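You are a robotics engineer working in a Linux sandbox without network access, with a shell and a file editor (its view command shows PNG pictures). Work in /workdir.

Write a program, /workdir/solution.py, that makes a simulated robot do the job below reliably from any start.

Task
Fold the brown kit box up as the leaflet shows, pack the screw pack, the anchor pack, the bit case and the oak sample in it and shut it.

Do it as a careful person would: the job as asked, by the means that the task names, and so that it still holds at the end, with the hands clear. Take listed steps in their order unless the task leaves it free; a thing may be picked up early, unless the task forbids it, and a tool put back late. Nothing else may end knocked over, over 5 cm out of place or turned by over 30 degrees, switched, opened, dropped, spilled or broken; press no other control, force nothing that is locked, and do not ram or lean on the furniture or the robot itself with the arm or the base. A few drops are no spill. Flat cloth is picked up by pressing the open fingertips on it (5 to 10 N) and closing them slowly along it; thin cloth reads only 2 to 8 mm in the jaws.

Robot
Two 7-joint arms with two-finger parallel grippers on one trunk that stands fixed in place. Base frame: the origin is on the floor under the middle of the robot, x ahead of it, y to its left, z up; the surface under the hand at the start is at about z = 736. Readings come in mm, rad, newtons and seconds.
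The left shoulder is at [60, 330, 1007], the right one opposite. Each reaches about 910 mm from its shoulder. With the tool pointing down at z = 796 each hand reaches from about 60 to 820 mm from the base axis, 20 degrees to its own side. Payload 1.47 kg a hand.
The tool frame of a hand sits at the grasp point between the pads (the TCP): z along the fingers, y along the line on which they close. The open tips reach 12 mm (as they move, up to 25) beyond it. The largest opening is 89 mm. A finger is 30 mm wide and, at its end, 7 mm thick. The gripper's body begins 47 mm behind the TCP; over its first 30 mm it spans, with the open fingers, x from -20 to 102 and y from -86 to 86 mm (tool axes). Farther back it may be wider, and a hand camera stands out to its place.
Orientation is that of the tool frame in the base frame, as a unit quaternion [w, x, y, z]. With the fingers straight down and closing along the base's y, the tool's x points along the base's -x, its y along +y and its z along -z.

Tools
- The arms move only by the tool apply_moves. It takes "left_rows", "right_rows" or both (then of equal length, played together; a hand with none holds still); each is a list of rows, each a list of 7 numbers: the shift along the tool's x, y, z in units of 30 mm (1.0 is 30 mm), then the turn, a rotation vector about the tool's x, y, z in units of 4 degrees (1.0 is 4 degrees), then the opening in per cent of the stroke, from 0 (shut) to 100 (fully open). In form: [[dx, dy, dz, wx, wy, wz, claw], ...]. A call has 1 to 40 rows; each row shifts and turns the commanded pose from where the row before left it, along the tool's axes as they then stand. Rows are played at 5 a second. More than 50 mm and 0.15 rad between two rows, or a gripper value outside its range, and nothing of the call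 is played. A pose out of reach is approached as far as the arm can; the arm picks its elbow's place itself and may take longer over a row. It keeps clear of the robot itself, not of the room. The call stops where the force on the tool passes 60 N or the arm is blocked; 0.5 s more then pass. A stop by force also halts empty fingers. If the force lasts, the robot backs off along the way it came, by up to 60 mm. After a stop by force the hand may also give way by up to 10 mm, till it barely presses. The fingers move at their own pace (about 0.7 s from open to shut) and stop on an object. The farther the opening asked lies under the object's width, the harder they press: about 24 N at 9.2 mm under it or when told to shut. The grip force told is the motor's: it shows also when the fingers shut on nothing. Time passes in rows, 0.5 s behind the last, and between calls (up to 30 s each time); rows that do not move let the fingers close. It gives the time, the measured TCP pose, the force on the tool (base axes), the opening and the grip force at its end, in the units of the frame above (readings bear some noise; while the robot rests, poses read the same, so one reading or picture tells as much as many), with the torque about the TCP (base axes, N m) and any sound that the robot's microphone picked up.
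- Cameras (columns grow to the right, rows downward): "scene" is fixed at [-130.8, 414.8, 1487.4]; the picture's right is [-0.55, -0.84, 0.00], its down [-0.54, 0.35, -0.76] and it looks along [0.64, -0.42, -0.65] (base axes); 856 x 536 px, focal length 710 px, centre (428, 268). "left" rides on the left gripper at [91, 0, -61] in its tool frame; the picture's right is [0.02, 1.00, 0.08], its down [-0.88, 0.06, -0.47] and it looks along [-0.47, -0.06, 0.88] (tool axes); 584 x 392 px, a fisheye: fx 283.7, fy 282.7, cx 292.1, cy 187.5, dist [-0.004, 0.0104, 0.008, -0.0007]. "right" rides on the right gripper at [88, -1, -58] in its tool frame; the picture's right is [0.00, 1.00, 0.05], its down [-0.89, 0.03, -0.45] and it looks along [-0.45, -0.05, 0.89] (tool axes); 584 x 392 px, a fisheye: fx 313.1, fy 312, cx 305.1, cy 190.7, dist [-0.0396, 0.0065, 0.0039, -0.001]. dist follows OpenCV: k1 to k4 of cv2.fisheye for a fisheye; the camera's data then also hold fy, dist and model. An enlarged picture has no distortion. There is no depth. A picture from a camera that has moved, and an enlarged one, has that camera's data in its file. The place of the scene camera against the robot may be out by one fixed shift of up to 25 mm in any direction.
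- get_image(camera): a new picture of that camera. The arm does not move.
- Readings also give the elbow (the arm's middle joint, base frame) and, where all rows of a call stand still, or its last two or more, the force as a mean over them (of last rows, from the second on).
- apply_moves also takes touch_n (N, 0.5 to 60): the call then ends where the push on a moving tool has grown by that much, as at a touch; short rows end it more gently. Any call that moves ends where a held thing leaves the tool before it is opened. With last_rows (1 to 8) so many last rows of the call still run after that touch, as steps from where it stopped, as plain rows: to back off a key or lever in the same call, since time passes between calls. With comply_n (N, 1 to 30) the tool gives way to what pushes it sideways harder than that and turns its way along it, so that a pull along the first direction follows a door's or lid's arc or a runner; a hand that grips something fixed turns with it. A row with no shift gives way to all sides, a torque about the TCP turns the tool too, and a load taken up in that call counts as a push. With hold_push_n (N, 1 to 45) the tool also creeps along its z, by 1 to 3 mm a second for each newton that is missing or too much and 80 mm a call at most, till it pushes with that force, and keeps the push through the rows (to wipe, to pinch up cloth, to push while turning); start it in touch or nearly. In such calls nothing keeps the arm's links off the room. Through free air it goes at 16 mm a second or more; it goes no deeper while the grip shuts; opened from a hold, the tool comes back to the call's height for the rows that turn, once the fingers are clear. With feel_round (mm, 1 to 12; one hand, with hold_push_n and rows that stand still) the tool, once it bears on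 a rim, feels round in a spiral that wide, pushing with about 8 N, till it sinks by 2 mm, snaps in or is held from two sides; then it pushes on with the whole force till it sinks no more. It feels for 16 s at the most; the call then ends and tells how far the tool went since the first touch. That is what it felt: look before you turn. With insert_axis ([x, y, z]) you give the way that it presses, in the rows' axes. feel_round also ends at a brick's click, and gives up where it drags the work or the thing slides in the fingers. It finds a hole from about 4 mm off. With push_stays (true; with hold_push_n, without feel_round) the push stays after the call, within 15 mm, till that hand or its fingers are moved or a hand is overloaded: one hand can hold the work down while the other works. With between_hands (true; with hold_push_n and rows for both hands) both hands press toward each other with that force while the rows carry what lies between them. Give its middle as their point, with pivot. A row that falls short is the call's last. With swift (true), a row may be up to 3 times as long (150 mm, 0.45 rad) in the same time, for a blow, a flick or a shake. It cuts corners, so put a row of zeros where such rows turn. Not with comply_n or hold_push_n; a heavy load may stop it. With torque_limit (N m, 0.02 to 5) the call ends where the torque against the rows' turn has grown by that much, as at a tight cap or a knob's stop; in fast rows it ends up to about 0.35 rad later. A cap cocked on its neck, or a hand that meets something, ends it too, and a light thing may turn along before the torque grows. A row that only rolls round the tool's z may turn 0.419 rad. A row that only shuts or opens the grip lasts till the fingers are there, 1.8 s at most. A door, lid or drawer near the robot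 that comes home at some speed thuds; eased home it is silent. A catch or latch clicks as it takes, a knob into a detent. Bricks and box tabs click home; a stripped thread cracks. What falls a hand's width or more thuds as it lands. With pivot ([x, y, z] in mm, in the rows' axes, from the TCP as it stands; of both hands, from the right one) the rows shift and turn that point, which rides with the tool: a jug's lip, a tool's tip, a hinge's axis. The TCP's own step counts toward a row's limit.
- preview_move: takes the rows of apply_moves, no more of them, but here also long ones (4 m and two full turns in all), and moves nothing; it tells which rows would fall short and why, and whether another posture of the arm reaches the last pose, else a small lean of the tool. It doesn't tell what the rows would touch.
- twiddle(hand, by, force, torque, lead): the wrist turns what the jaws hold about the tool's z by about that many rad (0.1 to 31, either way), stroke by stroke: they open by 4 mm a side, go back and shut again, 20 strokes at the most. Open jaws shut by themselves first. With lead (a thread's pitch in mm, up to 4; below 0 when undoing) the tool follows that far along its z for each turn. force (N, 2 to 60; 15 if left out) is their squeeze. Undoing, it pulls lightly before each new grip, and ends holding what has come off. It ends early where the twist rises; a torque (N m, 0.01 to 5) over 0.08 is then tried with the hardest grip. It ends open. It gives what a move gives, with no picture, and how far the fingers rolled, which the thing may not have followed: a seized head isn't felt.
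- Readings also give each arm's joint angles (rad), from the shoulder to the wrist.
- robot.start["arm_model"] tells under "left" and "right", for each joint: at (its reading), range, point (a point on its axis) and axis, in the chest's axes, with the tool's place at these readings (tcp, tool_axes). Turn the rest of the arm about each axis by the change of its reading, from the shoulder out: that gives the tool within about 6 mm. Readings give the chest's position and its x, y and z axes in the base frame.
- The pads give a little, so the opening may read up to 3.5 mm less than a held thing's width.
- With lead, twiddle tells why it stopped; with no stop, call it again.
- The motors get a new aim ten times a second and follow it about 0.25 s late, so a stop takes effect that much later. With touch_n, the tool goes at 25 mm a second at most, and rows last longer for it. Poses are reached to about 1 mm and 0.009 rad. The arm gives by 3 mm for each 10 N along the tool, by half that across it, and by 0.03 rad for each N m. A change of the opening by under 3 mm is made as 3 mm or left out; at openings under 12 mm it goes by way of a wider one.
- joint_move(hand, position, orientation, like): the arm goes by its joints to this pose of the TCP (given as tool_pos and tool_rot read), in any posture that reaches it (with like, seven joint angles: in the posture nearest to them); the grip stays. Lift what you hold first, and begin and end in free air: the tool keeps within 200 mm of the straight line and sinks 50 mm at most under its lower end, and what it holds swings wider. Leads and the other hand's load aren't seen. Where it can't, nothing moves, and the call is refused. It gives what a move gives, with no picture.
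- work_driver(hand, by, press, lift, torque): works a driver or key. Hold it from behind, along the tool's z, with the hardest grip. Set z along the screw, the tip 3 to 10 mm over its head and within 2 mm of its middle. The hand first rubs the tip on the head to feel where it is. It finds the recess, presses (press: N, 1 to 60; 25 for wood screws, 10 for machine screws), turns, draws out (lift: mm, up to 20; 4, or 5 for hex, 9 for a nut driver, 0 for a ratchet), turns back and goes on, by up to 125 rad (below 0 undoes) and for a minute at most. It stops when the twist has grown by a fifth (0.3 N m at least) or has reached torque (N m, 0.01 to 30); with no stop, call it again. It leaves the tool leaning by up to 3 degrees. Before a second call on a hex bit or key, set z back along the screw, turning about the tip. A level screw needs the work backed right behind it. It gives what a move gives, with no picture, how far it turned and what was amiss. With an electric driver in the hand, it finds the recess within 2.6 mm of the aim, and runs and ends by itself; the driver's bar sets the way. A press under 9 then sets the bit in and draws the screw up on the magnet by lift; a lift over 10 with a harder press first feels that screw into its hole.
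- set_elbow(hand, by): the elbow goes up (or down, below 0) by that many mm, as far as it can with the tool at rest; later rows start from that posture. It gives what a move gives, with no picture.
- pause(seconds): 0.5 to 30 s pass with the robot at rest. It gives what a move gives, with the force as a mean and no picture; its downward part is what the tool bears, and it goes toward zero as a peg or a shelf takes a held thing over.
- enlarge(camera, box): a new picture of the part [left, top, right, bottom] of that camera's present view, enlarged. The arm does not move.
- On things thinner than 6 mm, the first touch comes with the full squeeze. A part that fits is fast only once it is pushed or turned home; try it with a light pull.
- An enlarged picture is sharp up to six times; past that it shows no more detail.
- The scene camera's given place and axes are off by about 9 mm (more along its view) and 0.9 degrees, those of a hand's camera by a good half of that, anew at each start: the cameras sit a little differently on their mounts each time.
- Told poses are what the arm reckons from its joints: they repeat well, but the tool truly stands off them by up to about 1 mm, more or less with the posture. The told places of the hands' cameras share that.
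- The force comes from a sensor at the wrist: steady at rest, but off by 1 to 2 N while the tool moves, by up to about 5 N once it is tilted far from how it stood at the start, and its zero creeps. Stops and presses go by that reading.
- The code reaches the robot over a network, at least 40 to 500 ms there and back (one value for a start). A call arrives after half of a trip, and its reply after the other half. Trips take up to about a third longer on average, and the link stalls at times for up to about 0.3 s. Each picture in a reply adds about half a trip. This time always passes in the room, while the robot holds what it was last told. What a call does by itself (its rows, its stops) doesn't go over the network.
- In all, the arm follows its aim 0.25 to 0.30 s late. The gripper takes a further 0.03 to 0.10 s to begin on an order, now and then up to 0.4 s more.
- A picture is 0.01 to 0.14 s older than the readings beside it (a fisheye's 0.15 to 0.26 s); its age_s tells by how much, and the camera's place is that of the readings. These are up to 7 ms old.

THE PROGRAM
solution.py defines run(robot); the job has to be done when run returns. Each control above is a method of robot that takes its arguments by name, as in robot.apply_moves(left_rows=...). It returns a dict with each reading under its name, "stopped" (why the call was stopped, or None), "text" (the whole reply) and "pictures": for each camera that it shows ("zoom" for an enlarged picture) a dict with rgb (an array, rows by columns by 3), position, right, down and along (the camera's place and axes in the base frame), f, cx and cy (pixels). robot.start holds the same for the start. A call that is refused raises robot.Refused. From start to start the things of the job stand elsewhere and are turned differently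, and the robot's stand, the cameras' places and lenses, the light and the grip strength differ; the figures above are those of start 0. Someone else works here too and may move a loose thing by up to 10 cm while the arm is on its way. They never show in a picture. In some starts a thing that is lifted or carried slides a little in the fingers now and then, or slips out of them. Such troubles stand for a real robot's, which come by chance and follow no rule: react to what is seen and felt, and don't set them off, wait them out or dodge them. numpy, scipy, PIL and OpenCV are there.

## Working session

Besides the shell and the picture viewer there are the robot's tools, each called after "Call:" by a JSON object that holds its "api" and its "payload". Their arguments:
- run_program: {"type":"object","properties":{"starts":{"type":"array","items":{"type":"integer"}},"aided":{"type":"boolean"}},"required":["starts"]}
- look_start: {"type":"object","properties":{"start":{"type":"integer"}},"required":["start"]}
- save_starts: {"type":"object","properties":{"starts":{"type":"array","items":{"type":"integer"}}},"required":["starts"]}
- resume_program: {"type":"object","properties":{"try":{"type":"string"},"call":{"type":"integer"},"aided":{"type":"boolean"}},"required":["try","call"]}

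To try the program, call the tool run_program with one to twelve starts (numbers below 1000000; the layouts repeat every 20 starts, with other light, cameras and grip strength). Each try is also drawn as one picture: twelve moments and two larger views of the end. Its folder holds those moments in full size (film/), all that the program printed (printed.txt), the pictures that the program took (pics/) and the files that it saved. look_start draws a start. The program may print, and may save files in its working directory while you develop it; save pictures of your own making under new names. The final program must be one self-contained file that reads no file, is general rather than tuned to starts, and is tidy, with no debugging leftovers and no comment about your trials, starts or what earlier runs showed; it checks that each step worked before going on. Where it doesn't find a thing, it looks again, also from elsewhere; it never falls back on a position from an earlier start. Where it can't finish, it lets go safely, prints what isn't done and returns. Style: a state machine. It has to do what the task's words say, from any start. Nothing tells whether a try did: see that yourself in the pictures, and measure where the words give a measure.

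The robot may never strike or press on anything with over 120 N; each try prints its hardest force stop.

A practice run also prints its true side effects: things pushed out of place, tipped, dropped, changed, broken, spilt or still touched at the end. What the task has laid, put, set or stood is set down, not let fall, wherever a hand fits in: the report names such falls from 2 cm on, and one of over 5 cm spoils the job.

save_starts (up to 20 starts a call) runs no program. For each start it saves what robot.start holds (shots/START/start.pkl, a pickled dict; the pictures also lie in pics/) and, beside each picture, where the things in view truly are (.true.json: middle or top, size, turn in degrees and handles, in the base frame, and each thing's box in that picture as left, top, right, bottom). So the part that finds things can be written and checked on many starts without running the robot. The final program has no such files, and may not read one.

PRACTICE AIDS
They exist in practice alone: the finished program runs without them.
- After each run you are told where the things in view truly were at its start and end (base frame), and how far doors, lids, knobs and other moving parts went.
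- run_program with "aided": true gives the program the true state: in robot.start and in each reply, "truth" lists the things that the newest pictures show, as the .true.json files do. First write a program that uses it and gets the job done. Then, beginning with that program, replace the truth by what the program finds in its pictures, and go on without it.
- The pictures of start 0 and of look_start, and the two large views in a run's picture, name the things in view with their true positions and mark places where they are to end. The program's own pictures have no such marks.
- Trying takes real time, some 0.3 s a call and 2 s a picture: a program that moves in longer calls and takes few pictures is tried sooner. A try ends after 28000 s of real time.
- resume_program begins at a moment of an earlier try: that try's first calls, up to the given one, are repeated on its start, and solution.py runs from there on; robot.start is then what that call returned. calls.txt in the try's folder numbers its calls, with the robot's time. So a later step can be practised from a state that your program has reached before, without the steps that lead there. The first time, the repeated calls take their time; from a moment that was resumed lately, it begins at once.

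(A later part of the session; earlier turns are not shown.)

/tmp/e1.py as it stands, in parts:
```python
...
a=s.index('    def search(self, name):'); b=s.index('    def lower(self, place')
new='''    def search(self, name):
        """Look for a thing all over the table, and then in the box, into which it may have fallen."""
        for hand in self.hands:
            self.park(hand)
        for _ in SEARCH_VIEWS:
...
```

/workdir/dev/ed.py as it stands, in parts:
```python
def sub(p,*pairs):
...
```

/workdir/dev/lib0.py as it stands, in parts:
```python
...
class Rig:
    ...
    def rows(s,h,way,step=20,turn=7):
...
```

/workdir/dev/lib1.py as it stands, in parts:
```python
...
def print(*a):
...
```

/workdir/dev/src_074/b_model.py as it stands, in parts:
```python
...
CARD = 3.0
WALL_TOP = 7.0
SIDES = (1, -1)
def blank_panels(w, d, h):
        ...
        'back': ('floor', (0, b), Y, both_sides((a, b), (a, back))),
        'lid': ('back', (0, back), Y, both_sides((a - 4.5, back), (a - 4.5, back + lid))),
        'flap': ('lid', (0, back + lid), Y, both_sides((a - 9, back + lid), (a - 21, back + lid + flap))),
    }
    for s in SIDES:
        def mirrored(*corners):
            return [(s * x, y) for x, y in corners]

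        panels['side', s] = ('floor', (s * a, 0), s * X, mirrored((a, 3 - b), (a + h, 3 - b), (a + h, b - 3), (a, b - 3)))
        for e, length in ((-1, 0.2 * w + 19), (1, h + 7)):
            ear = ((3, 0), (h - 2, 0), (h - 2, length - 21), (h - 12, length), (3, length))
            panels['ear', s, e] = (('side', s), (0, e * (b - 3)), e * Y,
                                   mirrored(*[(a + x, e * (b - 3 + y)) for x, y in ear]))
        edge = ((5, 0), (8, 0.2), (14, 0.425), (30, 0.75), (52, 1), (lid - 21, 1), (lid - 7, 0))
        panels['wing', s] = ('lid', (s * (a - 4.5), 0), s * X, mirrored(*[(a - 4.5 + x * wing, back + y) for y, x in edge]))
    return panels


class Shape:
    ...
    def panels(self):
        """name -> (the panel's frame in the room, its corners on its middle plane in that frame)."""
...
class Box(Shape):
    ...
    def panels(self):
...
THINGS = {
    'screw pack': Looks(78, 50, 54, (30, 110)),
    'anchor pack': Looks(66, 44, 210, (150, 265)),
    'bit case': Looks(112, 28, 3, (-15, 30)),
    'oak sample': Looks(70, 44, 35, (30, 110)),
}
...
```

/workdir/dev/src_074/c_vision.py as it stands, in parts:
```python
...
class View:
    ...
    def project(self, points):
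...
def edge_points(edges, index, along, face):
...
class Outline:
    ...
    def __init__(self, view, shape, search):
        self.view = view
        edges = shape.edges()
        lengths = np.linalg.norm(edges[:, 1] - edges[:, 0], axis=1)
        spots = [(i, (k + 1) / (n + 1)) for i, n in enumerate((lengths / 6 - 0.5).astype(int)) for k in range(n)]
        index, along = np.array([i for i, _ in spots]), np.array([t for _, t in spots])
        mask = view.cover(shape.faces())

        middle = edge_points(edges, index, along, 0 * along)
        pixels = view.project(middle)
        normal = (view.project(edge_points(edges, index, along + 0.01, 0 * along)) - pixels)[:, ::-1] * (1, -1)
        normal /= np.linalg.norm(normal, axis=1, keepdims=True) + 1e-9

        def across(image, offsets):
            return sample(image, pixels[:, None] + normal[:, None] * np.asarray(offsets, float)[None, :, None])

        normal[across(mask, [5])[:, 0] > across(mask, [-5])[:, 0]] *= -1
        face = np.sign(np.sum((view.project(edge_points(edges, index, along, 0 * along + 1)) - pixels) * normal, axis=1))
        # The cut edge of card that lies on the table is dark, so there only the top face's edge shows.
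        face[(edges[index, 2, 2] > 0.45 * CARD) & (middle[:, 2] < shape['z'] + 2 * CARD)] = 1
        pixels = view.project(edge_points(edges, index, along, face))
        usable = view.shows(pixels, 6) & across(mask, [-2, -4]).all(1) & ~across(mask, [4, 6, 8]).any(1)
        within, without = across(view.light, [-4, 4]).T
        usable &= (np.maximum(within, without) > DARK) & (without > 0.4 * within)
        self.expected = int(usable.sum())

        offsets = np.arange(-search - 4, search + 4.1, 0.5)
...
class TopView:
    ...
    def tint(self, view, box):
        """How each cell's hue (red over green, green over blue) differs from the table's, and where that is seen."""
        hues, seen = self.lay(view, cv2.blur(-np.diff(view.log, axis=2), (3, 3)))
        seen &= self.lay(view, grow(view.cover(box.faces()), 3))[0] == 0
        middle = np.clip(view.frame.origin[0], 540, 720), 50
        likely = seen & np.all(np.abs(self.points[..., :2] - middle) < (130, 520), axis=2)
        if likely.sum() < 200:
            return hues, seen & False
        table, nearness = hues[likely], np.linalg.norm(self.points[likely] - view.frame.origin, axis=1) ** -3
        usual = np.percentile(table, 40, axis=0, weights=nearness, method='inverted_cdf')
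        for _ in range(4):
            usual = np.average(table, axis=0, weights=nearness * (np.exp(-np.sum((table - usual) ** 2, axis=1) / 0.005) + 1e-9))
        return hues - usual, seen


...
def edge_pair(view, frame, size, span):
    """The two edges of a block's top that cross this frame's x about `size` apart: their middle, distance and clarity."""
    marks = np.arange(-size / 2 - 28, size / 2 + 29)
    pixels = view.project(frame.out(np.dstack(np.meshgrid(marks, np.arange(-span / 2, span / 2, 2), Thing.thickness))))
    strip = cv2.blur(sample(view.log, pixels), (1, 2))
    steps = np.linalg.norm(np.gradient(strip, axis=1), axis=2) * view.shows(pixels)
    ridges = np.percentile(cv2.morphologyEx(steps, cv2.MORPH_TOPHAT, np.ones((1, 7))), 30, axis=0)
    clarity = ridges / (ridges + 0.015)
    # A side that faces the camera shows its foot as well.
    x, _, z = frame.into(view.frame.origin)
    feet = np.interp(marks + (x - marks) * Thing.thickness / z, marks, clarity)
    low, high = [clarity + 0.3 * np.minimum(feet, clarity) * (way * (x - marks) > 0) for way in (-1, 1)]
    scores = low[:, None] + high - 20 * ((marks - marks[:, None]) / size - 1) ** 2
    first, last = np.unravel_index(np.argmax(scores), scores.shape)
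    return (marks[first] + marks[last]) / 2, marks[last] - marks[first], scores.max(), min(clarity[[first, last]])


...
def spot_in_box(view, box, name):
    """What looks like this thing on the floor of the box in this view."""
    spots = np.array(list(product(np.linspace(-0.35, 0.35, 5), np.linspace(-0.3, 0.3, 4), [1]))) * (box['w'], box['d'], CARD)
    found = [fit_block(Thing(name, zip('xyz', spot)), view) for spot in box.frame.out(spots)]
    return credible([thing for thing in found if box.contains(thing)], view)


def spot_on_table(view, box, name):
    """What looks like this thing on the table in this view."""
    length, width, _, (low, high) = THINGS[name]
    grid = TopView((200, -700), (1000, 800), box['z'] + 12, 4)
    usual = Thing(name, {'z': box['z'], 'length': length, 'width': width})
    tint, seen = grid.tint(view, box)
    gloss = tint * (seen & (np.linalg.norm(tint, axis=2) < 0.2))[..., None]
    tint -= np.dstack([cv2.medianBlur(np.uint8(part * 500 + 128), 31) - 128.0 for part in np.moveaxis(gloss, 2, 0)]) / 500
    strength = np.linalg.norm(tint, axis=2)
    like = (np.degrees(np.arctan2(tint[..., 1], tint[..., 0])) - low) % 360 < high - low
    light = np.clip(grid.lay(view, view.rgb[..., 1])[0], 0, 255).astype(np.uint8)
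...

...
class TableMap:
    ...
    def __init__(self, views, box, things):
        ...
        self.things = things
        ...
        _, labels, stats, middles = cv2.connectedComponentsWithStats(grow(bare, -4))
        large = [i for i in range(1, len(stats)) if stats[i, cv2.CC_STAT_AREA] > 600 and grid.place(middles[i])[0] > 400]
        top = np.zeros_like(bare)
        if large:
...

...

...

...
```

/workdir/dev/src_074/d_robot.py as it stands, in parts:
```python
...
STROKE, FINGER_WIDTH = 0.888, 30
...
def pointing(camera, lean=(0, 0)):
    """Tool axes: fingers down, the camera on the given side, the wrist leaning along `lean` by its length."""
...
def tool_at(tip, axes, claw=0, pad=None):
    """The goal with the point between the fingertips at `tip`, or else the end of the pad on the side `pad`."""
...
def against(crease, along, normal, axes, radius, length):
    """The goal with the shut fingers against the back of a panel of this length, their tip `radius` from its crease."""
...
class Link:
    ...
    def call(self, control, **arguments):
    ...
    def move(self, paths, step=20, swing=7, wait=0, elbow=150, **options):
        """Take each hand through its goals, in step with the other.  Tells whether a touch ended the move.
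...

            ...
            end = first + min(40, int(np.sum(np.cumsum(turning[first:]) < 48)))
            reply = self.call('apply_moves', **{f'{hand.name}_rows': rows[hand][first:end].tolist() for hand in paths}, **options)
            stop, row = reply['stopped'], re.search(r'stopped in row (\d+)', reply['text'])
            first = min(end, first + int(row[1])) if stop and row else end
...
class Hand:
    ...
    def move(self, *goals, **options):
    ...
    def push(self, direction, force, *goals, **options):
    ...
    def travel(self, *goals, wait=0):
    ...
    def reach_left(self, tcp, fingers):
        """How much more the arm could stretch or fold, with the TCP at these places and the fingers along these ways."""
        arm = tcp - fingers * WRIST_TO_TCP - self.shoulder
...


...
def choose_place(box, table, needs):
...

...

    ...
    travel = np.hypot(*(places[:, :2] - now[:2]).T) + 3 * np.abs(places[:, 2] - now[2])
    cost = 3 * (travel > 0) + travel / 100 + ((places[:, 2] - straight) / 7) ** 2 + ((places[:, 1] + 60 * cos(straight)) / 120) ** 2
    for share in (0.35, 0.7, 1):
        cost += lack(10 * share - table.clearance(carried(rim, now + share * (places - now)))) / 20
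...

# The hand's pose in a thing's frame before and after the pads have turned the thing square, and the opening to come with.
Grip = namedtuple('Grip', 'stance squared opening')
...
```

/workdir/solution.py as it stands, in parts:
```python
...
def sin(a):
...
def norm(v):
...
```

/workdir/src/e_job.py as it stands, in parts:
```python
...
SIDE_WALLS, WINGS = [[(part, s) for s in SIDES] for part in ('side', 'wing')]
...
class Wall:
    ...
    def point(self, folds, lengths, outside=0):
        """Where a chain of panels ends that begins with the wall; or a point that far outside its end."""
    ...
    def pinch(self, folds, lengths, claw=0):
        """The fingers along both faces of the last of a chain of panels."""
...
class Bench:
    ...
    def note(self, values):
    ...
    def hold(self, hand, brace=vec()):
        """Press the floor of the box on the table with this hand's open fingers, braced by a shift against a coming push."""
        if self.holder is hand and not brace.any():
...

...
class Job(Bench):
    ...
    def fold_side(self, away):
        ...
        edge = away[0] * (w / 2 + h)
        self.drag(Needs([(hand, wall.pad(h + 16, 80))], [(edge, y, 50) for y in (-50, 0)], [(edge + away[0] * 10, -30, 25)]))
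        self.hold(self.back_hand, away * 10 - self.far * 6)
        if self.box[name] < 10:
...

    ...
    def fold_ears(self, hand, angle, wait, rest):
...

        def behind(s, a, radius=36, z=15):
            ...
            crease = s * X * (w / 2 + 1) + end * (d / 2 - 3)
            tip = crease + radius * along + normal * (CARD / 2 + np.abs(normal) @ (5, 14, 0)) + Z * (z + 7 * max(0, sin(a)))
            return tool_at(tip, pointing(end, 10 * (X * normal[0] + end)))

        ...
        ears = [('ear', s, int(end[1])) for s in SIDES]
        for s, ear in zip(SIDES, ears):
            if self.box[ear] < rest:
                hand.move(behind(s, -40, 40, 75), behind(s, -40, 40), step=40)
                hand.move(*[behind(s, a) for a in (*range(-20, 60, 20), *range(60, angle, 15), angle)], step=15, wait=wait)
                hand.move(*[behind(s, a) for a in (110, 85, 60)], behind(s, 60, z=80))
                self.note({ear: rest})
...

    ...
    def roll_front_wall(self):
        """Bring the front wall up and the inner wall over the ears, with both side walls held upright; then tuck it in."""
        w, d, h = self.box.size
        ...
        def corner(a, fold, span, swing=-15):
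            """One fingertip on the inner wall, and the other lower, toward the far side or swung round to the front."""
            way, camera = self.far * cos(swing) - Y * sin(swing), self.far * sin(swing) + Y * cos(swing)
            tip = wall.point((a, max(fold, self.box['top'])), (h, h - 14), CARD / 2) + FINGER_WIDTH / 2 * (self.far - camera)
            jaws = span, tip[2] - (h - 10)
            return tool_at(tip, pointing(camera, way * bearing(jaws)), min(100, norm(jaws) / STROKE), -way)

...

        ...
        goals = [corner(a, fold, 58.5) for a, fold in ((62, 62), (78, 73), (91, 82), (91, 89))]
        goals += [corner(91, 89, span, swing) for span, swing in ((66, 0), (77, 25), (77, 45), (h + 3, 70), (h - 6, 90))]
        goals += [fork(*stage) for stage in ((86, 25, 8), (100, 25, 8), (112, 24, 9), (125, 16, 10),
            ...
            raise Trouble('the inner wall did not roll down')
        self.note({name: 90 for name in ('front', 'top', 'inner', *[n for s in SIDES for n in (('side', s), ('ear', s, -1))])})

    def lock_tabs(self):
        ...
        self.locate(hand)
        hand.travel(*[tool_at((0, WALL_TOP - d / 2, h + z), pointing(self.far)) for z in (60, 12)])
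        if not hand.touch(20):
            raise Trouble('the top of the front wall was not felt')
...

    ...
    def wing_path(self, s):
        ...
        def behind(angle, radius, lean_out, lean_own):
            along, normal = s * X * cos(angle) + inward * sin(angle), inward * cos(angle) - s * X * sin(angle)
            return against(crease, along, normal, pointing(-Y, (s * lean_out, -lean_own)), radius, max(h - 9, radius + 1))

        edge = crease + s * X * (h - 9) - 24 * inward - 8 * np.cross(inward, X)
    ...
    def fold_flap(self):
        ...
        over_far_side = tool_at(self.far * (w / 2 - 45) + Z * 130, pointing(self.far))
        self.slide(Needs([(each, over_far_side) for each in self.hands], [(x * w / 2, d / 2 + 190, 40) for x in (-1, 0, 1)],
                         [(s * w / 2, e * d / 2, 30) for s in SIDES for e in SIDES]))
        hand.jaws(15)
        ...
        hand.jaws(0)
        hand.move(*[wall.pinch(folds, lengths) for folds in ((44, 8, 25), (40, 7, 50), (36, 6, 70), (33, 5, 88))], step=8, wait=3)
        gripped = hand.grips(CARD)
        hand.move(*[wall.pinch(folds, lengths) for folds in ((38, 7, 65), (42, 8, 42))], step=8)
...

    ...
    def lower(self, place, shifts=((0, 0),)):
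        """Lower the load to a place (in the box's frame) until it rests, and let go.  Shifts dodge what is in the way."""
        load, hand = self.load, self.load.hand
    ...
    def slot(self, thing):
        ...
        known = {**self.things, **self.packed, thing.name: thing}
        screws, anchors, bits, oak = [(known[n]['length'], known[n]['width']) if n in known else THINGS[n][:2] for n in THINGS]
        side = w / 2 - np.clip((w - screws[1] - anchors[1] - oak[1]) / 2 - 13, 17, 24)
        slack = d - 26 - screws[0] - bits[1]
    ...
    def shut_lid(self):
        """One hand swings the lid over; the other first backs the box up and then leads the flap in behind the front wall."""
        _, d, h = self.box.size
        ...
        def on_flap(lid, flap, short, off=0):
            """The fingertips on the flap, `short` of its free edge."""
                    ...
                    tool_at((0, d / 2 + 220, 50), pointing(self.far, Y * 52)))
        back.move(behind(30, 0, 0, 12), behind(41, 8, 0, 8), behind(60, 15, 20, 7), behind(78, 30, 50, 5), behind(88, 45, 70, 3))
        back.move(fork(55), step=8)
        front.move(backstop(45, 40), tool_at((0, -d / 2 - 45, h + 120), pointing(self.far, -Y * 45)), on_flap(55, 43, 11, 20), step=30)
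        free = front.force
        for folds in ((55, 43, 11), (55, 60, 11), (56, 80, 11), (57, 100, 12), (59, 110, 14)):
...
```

```bash
cd /workdir && cat dev/ed.py && cat > /tmp/e5.py <<'EOF'
exec(open('dev/ed.py').read())
sub('b_model.py',
("""        panels['side', s] = ('floor', (s * a, 0), s * X, mirrored((a, 3 - b), (a + h, 3 - b), (a + h, b - 3), (a, b - 3)))
""","""        side = (a, 3 - b), (a + h, 3 - b), (a + h, b - 3), (a, b - 3)
        panels['side', s] = ('floor', (s * a, 0), s * X, mirrored(*side))
"""),
("""s * X, mirrored(*[(a - 4.5 + x * wing""","""s * X,
                             mirrored(*[(a - 4.5 + x * wing"""))
sub('c_vision.py',
("""        face = np.sign(np.sum((view.project(edge_points(edges, index, along, 0 * along + 1)) - pixels) * normal, axis=1))
""","""        upper = view.project(edge_points(edges, index, along, np.ones_like(along)))
        face = np.sign(np.sum((upper - pixels) * normal, axis=1))
"""),
("along, 0 * along)","along, np.zeros_like(along))"),
("""            usual = np.average(table, axis=0, weights=nearness * (np.exp(-np.sum((table - usual) ** 2, axis=1) / 0.005) + 1e-9))
""","""            likeness = np.exp(-np.sum((table - usual) ** 2, axis=1) / 0.005) + 1e-9
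            usual = np.average(table, axis=0, weights=nearness * likeness)
"""),
("The two edges of a block's top that cross this frame's x about `size` apart: their middle, distance and clarity.",
 "Two edges of a block's top that cross the frame's x about `size` apart: middle, distance, score, clarity."),
("""    spots = np.array(list(product(np.linspace(-0.35, 0.35, 5), np.linspace(-0.3, 0.3, 4), [1]))) * (box['w'], box['d'], CARD)
""","""    spots = list(product(np.linspace(-0.35, 0.35, 5) * box['w'], np.linspace(-0.3, 0.3, 4) * box['d'], [CARD]))
"""),
("""    gloss = tint * (seen & (np.linalg.norm(tint, axis=2) < 0.2))[..., None]
    tint -= np.dstack([cv2.medianBlur(np.uint8(part * 500 + 128), 31) - 128.0 for part in np.moveaxis(gloss, 2, 0)]) / 500
""","""    gloss = np.moveaxis(tint, 2, 0) * (seen & (np.linalg.norm(tint, axis=2) < 0.2))
    tint -= np.dstack([cv2.medianBlur(np.uint8(part * 500 + 128), 31) - 128.0 for part in gloss]) / 500
"""),
("""        large = [i for i in range(1, len(stats)) if stats""","""        large = [i for i in range(1, len(stats))
                 if stats"""))
sub('d_robot.py',
("""            reply = self.call('apply_moves', **{f'{hand.name}_rows': rows[hand][first:end].tolist() for hand in paths}, **options)
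""","""            part = {f'{hand.name}_rows': rows[hand][first:end].tolist() for hand in paths}
            reply = self.call('apply_moves', **part, **options)
"""),
("How much more the arm could stretch or fold, with the TCP at these places and the fingers along these ways.",
 "How much more the arm could stretch or fold, at these places of the TCP and ways of the fingers."),
("""    cost = 3 * (travel > 0) + travel / 100 + ((places[:, 2] - straight) / 7) ** 2 + ((places""","""    cost = 3 * (travel > 0) + travel / 100
    cost += ((places[:, 2] - straight) / 7) ** 2 + ((places"""),
("before and after the pads have turned the thing square, and the opening to come with.","before and after the pads turn the thing square, and the opening to come with."))
sub('e_job.py',
("Press the floor of the box on the table with this hand's open fingers, braced by a shift against a coming push.",
 "Press the box's floor on the table with this hand's open fingers, braced against a coming push."),
("""for y in (-50, 0)], [(edge + away[0] * 10""","""for y in (-50, 0)],
                        [(edge + away[0] * 10"""),
("""@ (5, 14, 0)) + Z * (z + 7 * max(0, sin(a)))
            return tool_at(tip, pointing(end, 10""","""@ (5, 14, 0))
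            return tool_at(tip + Z * (z + 7 * max(0, sin(a))), pointing(end, 10"""),
("""                hand.move(*[behind(s, a) for a in (*range(-20, 60, 20), *range(60, angle, 15), angle)], step=15, wait=wait)
""","""                hand.move(*[behind(s, a) for a in sweep], step=15, wait=wait)
"""),
("""        for s, ear in zip(SIDES, ears):
""","""        sweep = *range(-20, 60, 20), *range(60, angle, 15), angle
        for s, ear in zip(SIDES, ears):
"""),
("Bring the front wall up and the inner wall over the ears, with both side walls held upright; then tuck it in.",
 "Bring the front wall up and tuck the inner wall in over the ears, with both side walls held upright."),
("""            tip = wall.point((a, max(fold, self.box['top'])), (h, h - 14), CARD / 2) + FINGER_WIDTH / 2 * (self.far - camera)
""","""            folds = a, max(fold, self.box['top'])
            tip = wall.point(folds, (h, h - 14), CARD / 2) + FINGER_WIDTH / 2 * (self.far - camera)
"""),
("[corner(91, 89, span, swing) for span, swing in ((66, 0)","[corner(91, 89, *stage) for stage in ((66, 0)"),
("""        self.note({name: 90 for name in ('front', 'top', 'inner', *[n for s in SIDES for n in (('side', s), ('ear', s, -1))])})
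""","""        self.note({name: 90 for name in ('front', 'top', 'inner', *SIDE_WALLS, *[('ear', s, -1) for s in SIDES])})
"""),
("""        hand.travel(*[tool_at((0, WALL_TOP - d / 2, h + z), pointing(self.far)) for z in (60, 12)])
""","""        above, near = [tool_at((0, WALL_TOP - d / 2, h + z), pointing(self.far)) for z in (70, 12)]
        hand.travel(tool_at((0, -125, 150), pointing(self.far)), above)
        hand.move(near)
"""),
("""            return against(crease, along, normal, pointing(-Y, (s * lean_out, -lean_own)), radius, max(h - 9, radius + 1))
""","""            axes = pointing(-Y, (s * lean_out, -lean_own))
            return against(crease, along, normal, axes, radius, max(h - 9, radius + 1))
"""),
("""for each in self.hands], [(x * w / 2, d / 2 + 190""","""for each in self.hands],
                         [(x * w / 2, d / 2 + 190"""),
("""        hand.move(*[wall.pinch(folds, lengths) for folds in ((44, 8, 25), (40, 7, 50), (36, 6, 70), (33, 5, 88))], step=8, wait=3)
""","""        twist = (44, 8, 25), (40, 7, 50), (36, 6, 70), (33, 5, 88)
        hand.move(*[wall.pinch(folds, lengths) for folds in twist], step=8, wait=3)
"""),
("Lower the load to a place (in the box's frame) until it rests, and let go.  Shifts dodge what is in the way.",
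 "Lower the load to a place in the box's frame until it rests, and let go.  The shifts dodge obstacles."),
("""if n in known else THINGS[n][:2] for n in THINGS]""","""if n in known else THINGS[n][:2]
                                      for n in THINGS]"""),
("One hand swings the lid over; the other first backs the box up and then leads the flap in behind the front wall.",
 "One hand swings the lid over; the other backs the box up, then leads the flap in behind the front wall."),
("""behind(60, 15, 20, 7), behind(78, 30, 50, 5), behind(88""","""behind(60, 15, 20, 7), behind(78, 30, 50, 5),
                  behind(88"""),
("""-Y * 45)), on_flap(55, 43, 11, 20), step=30)""","""-Y * 45)),
                   on_flap(55, 43, 11, 20), step=30)"""))
EOF
python3 /tmp/e5.py; awk 'length>120{print FILENAME":"FNR":"$0}' src/*.py; dev/b final; python3 -m pyflakes solution.py 2>&1 | head; python3 - <<'EOF'
import ast,re
s=open('/workdir/solution.py').read(); t=ast.parse(s)
for n in ast.walk(t):
    if isinstance(n,(ast.FunctionDef,ast.ClassDef)) and not n.name.startswith('__') and len(re.findall(r'\b'+n.name+r'\b',s))<2: print('unused',n.name)
    if isinstance(n,ast.FunctionDef):
        st={x.id for x in ast.walk(n) if isinstance(x,ast.Name) and isinstance(x.ctx,ast.Store)}|{a.arg for a in n.args.args}; ld={x.id for x in ast.walk(n) if isinstance(x,ast.Name) and isinstance(x.ctx,ast.Load)}
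        if st-ld-{'_','self'}: print(n.name,st-ld-{'_','self'})
for n in t.body:
    if isinstance(n,ast.Assign):
        for x in ast.walk(n.targets[0]):
            if isinstance(x,ast.Name) and len(re.findall(r'\b'+x.id+r'\b',s))<2: print('unused',x.id)
EOF
grep -n -B3 -A3 'def withdraw' solution.py; grep -n "'scene'" solution.py
```

```text
def sub(p,*pairs):
    p='/workdir/src/'+p; s=open(p).read()
    for a,b in pairs:
        assert s.count(a)==1,(p,a,s.count(a)); s=s.replace(a,b)
    open(p,'w').write(s)
def between(p,a,b,new):
    p='/workdir/src/'+p; s=open(p).read(); i=s.index(a); j=s.index(b,i) if b else len(s)
    open(p,'w').write(s[:i]+new+s[j:])
python3.13: No module named pyflakes
unused run
roll_front_wall {'d'}
1651-        if self.box['back'] + self.box['lid'] < 172:
1652-            raise Trouble('the lid did not stay shut')
1653-
1654:    def withdraw(self):
1655-        """Set down what is carried, let go of the box and lift both hands clear."""
1656-        if self.load and self.load.held():
1657-            with suppress(Trouble):
657:        self.mounts = {camera: np.zeros(6) for camera in ('left', 'right', 'scene')}
```

```bash
cd /workdir && cat > /tmp/e6.py <<'EOF'
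exec(open('dev/ed.py').read())
sub('d_robot.py',("for camera in ('left', 'right', 'scene')}","for camera in ('left', 'right')}"))
sub('e_job.py',('''held upright."""
        w, d, h = self.box.size''','''held upright."""
        w, _, h = self.box.size'''))
EOF
python3 /tmp/e6.py; dev/b final; rm -rf dev/src_077; cp -r src dev/src_077; wc solution.py
```

```text
 1696 10302 82138 solution.py
```

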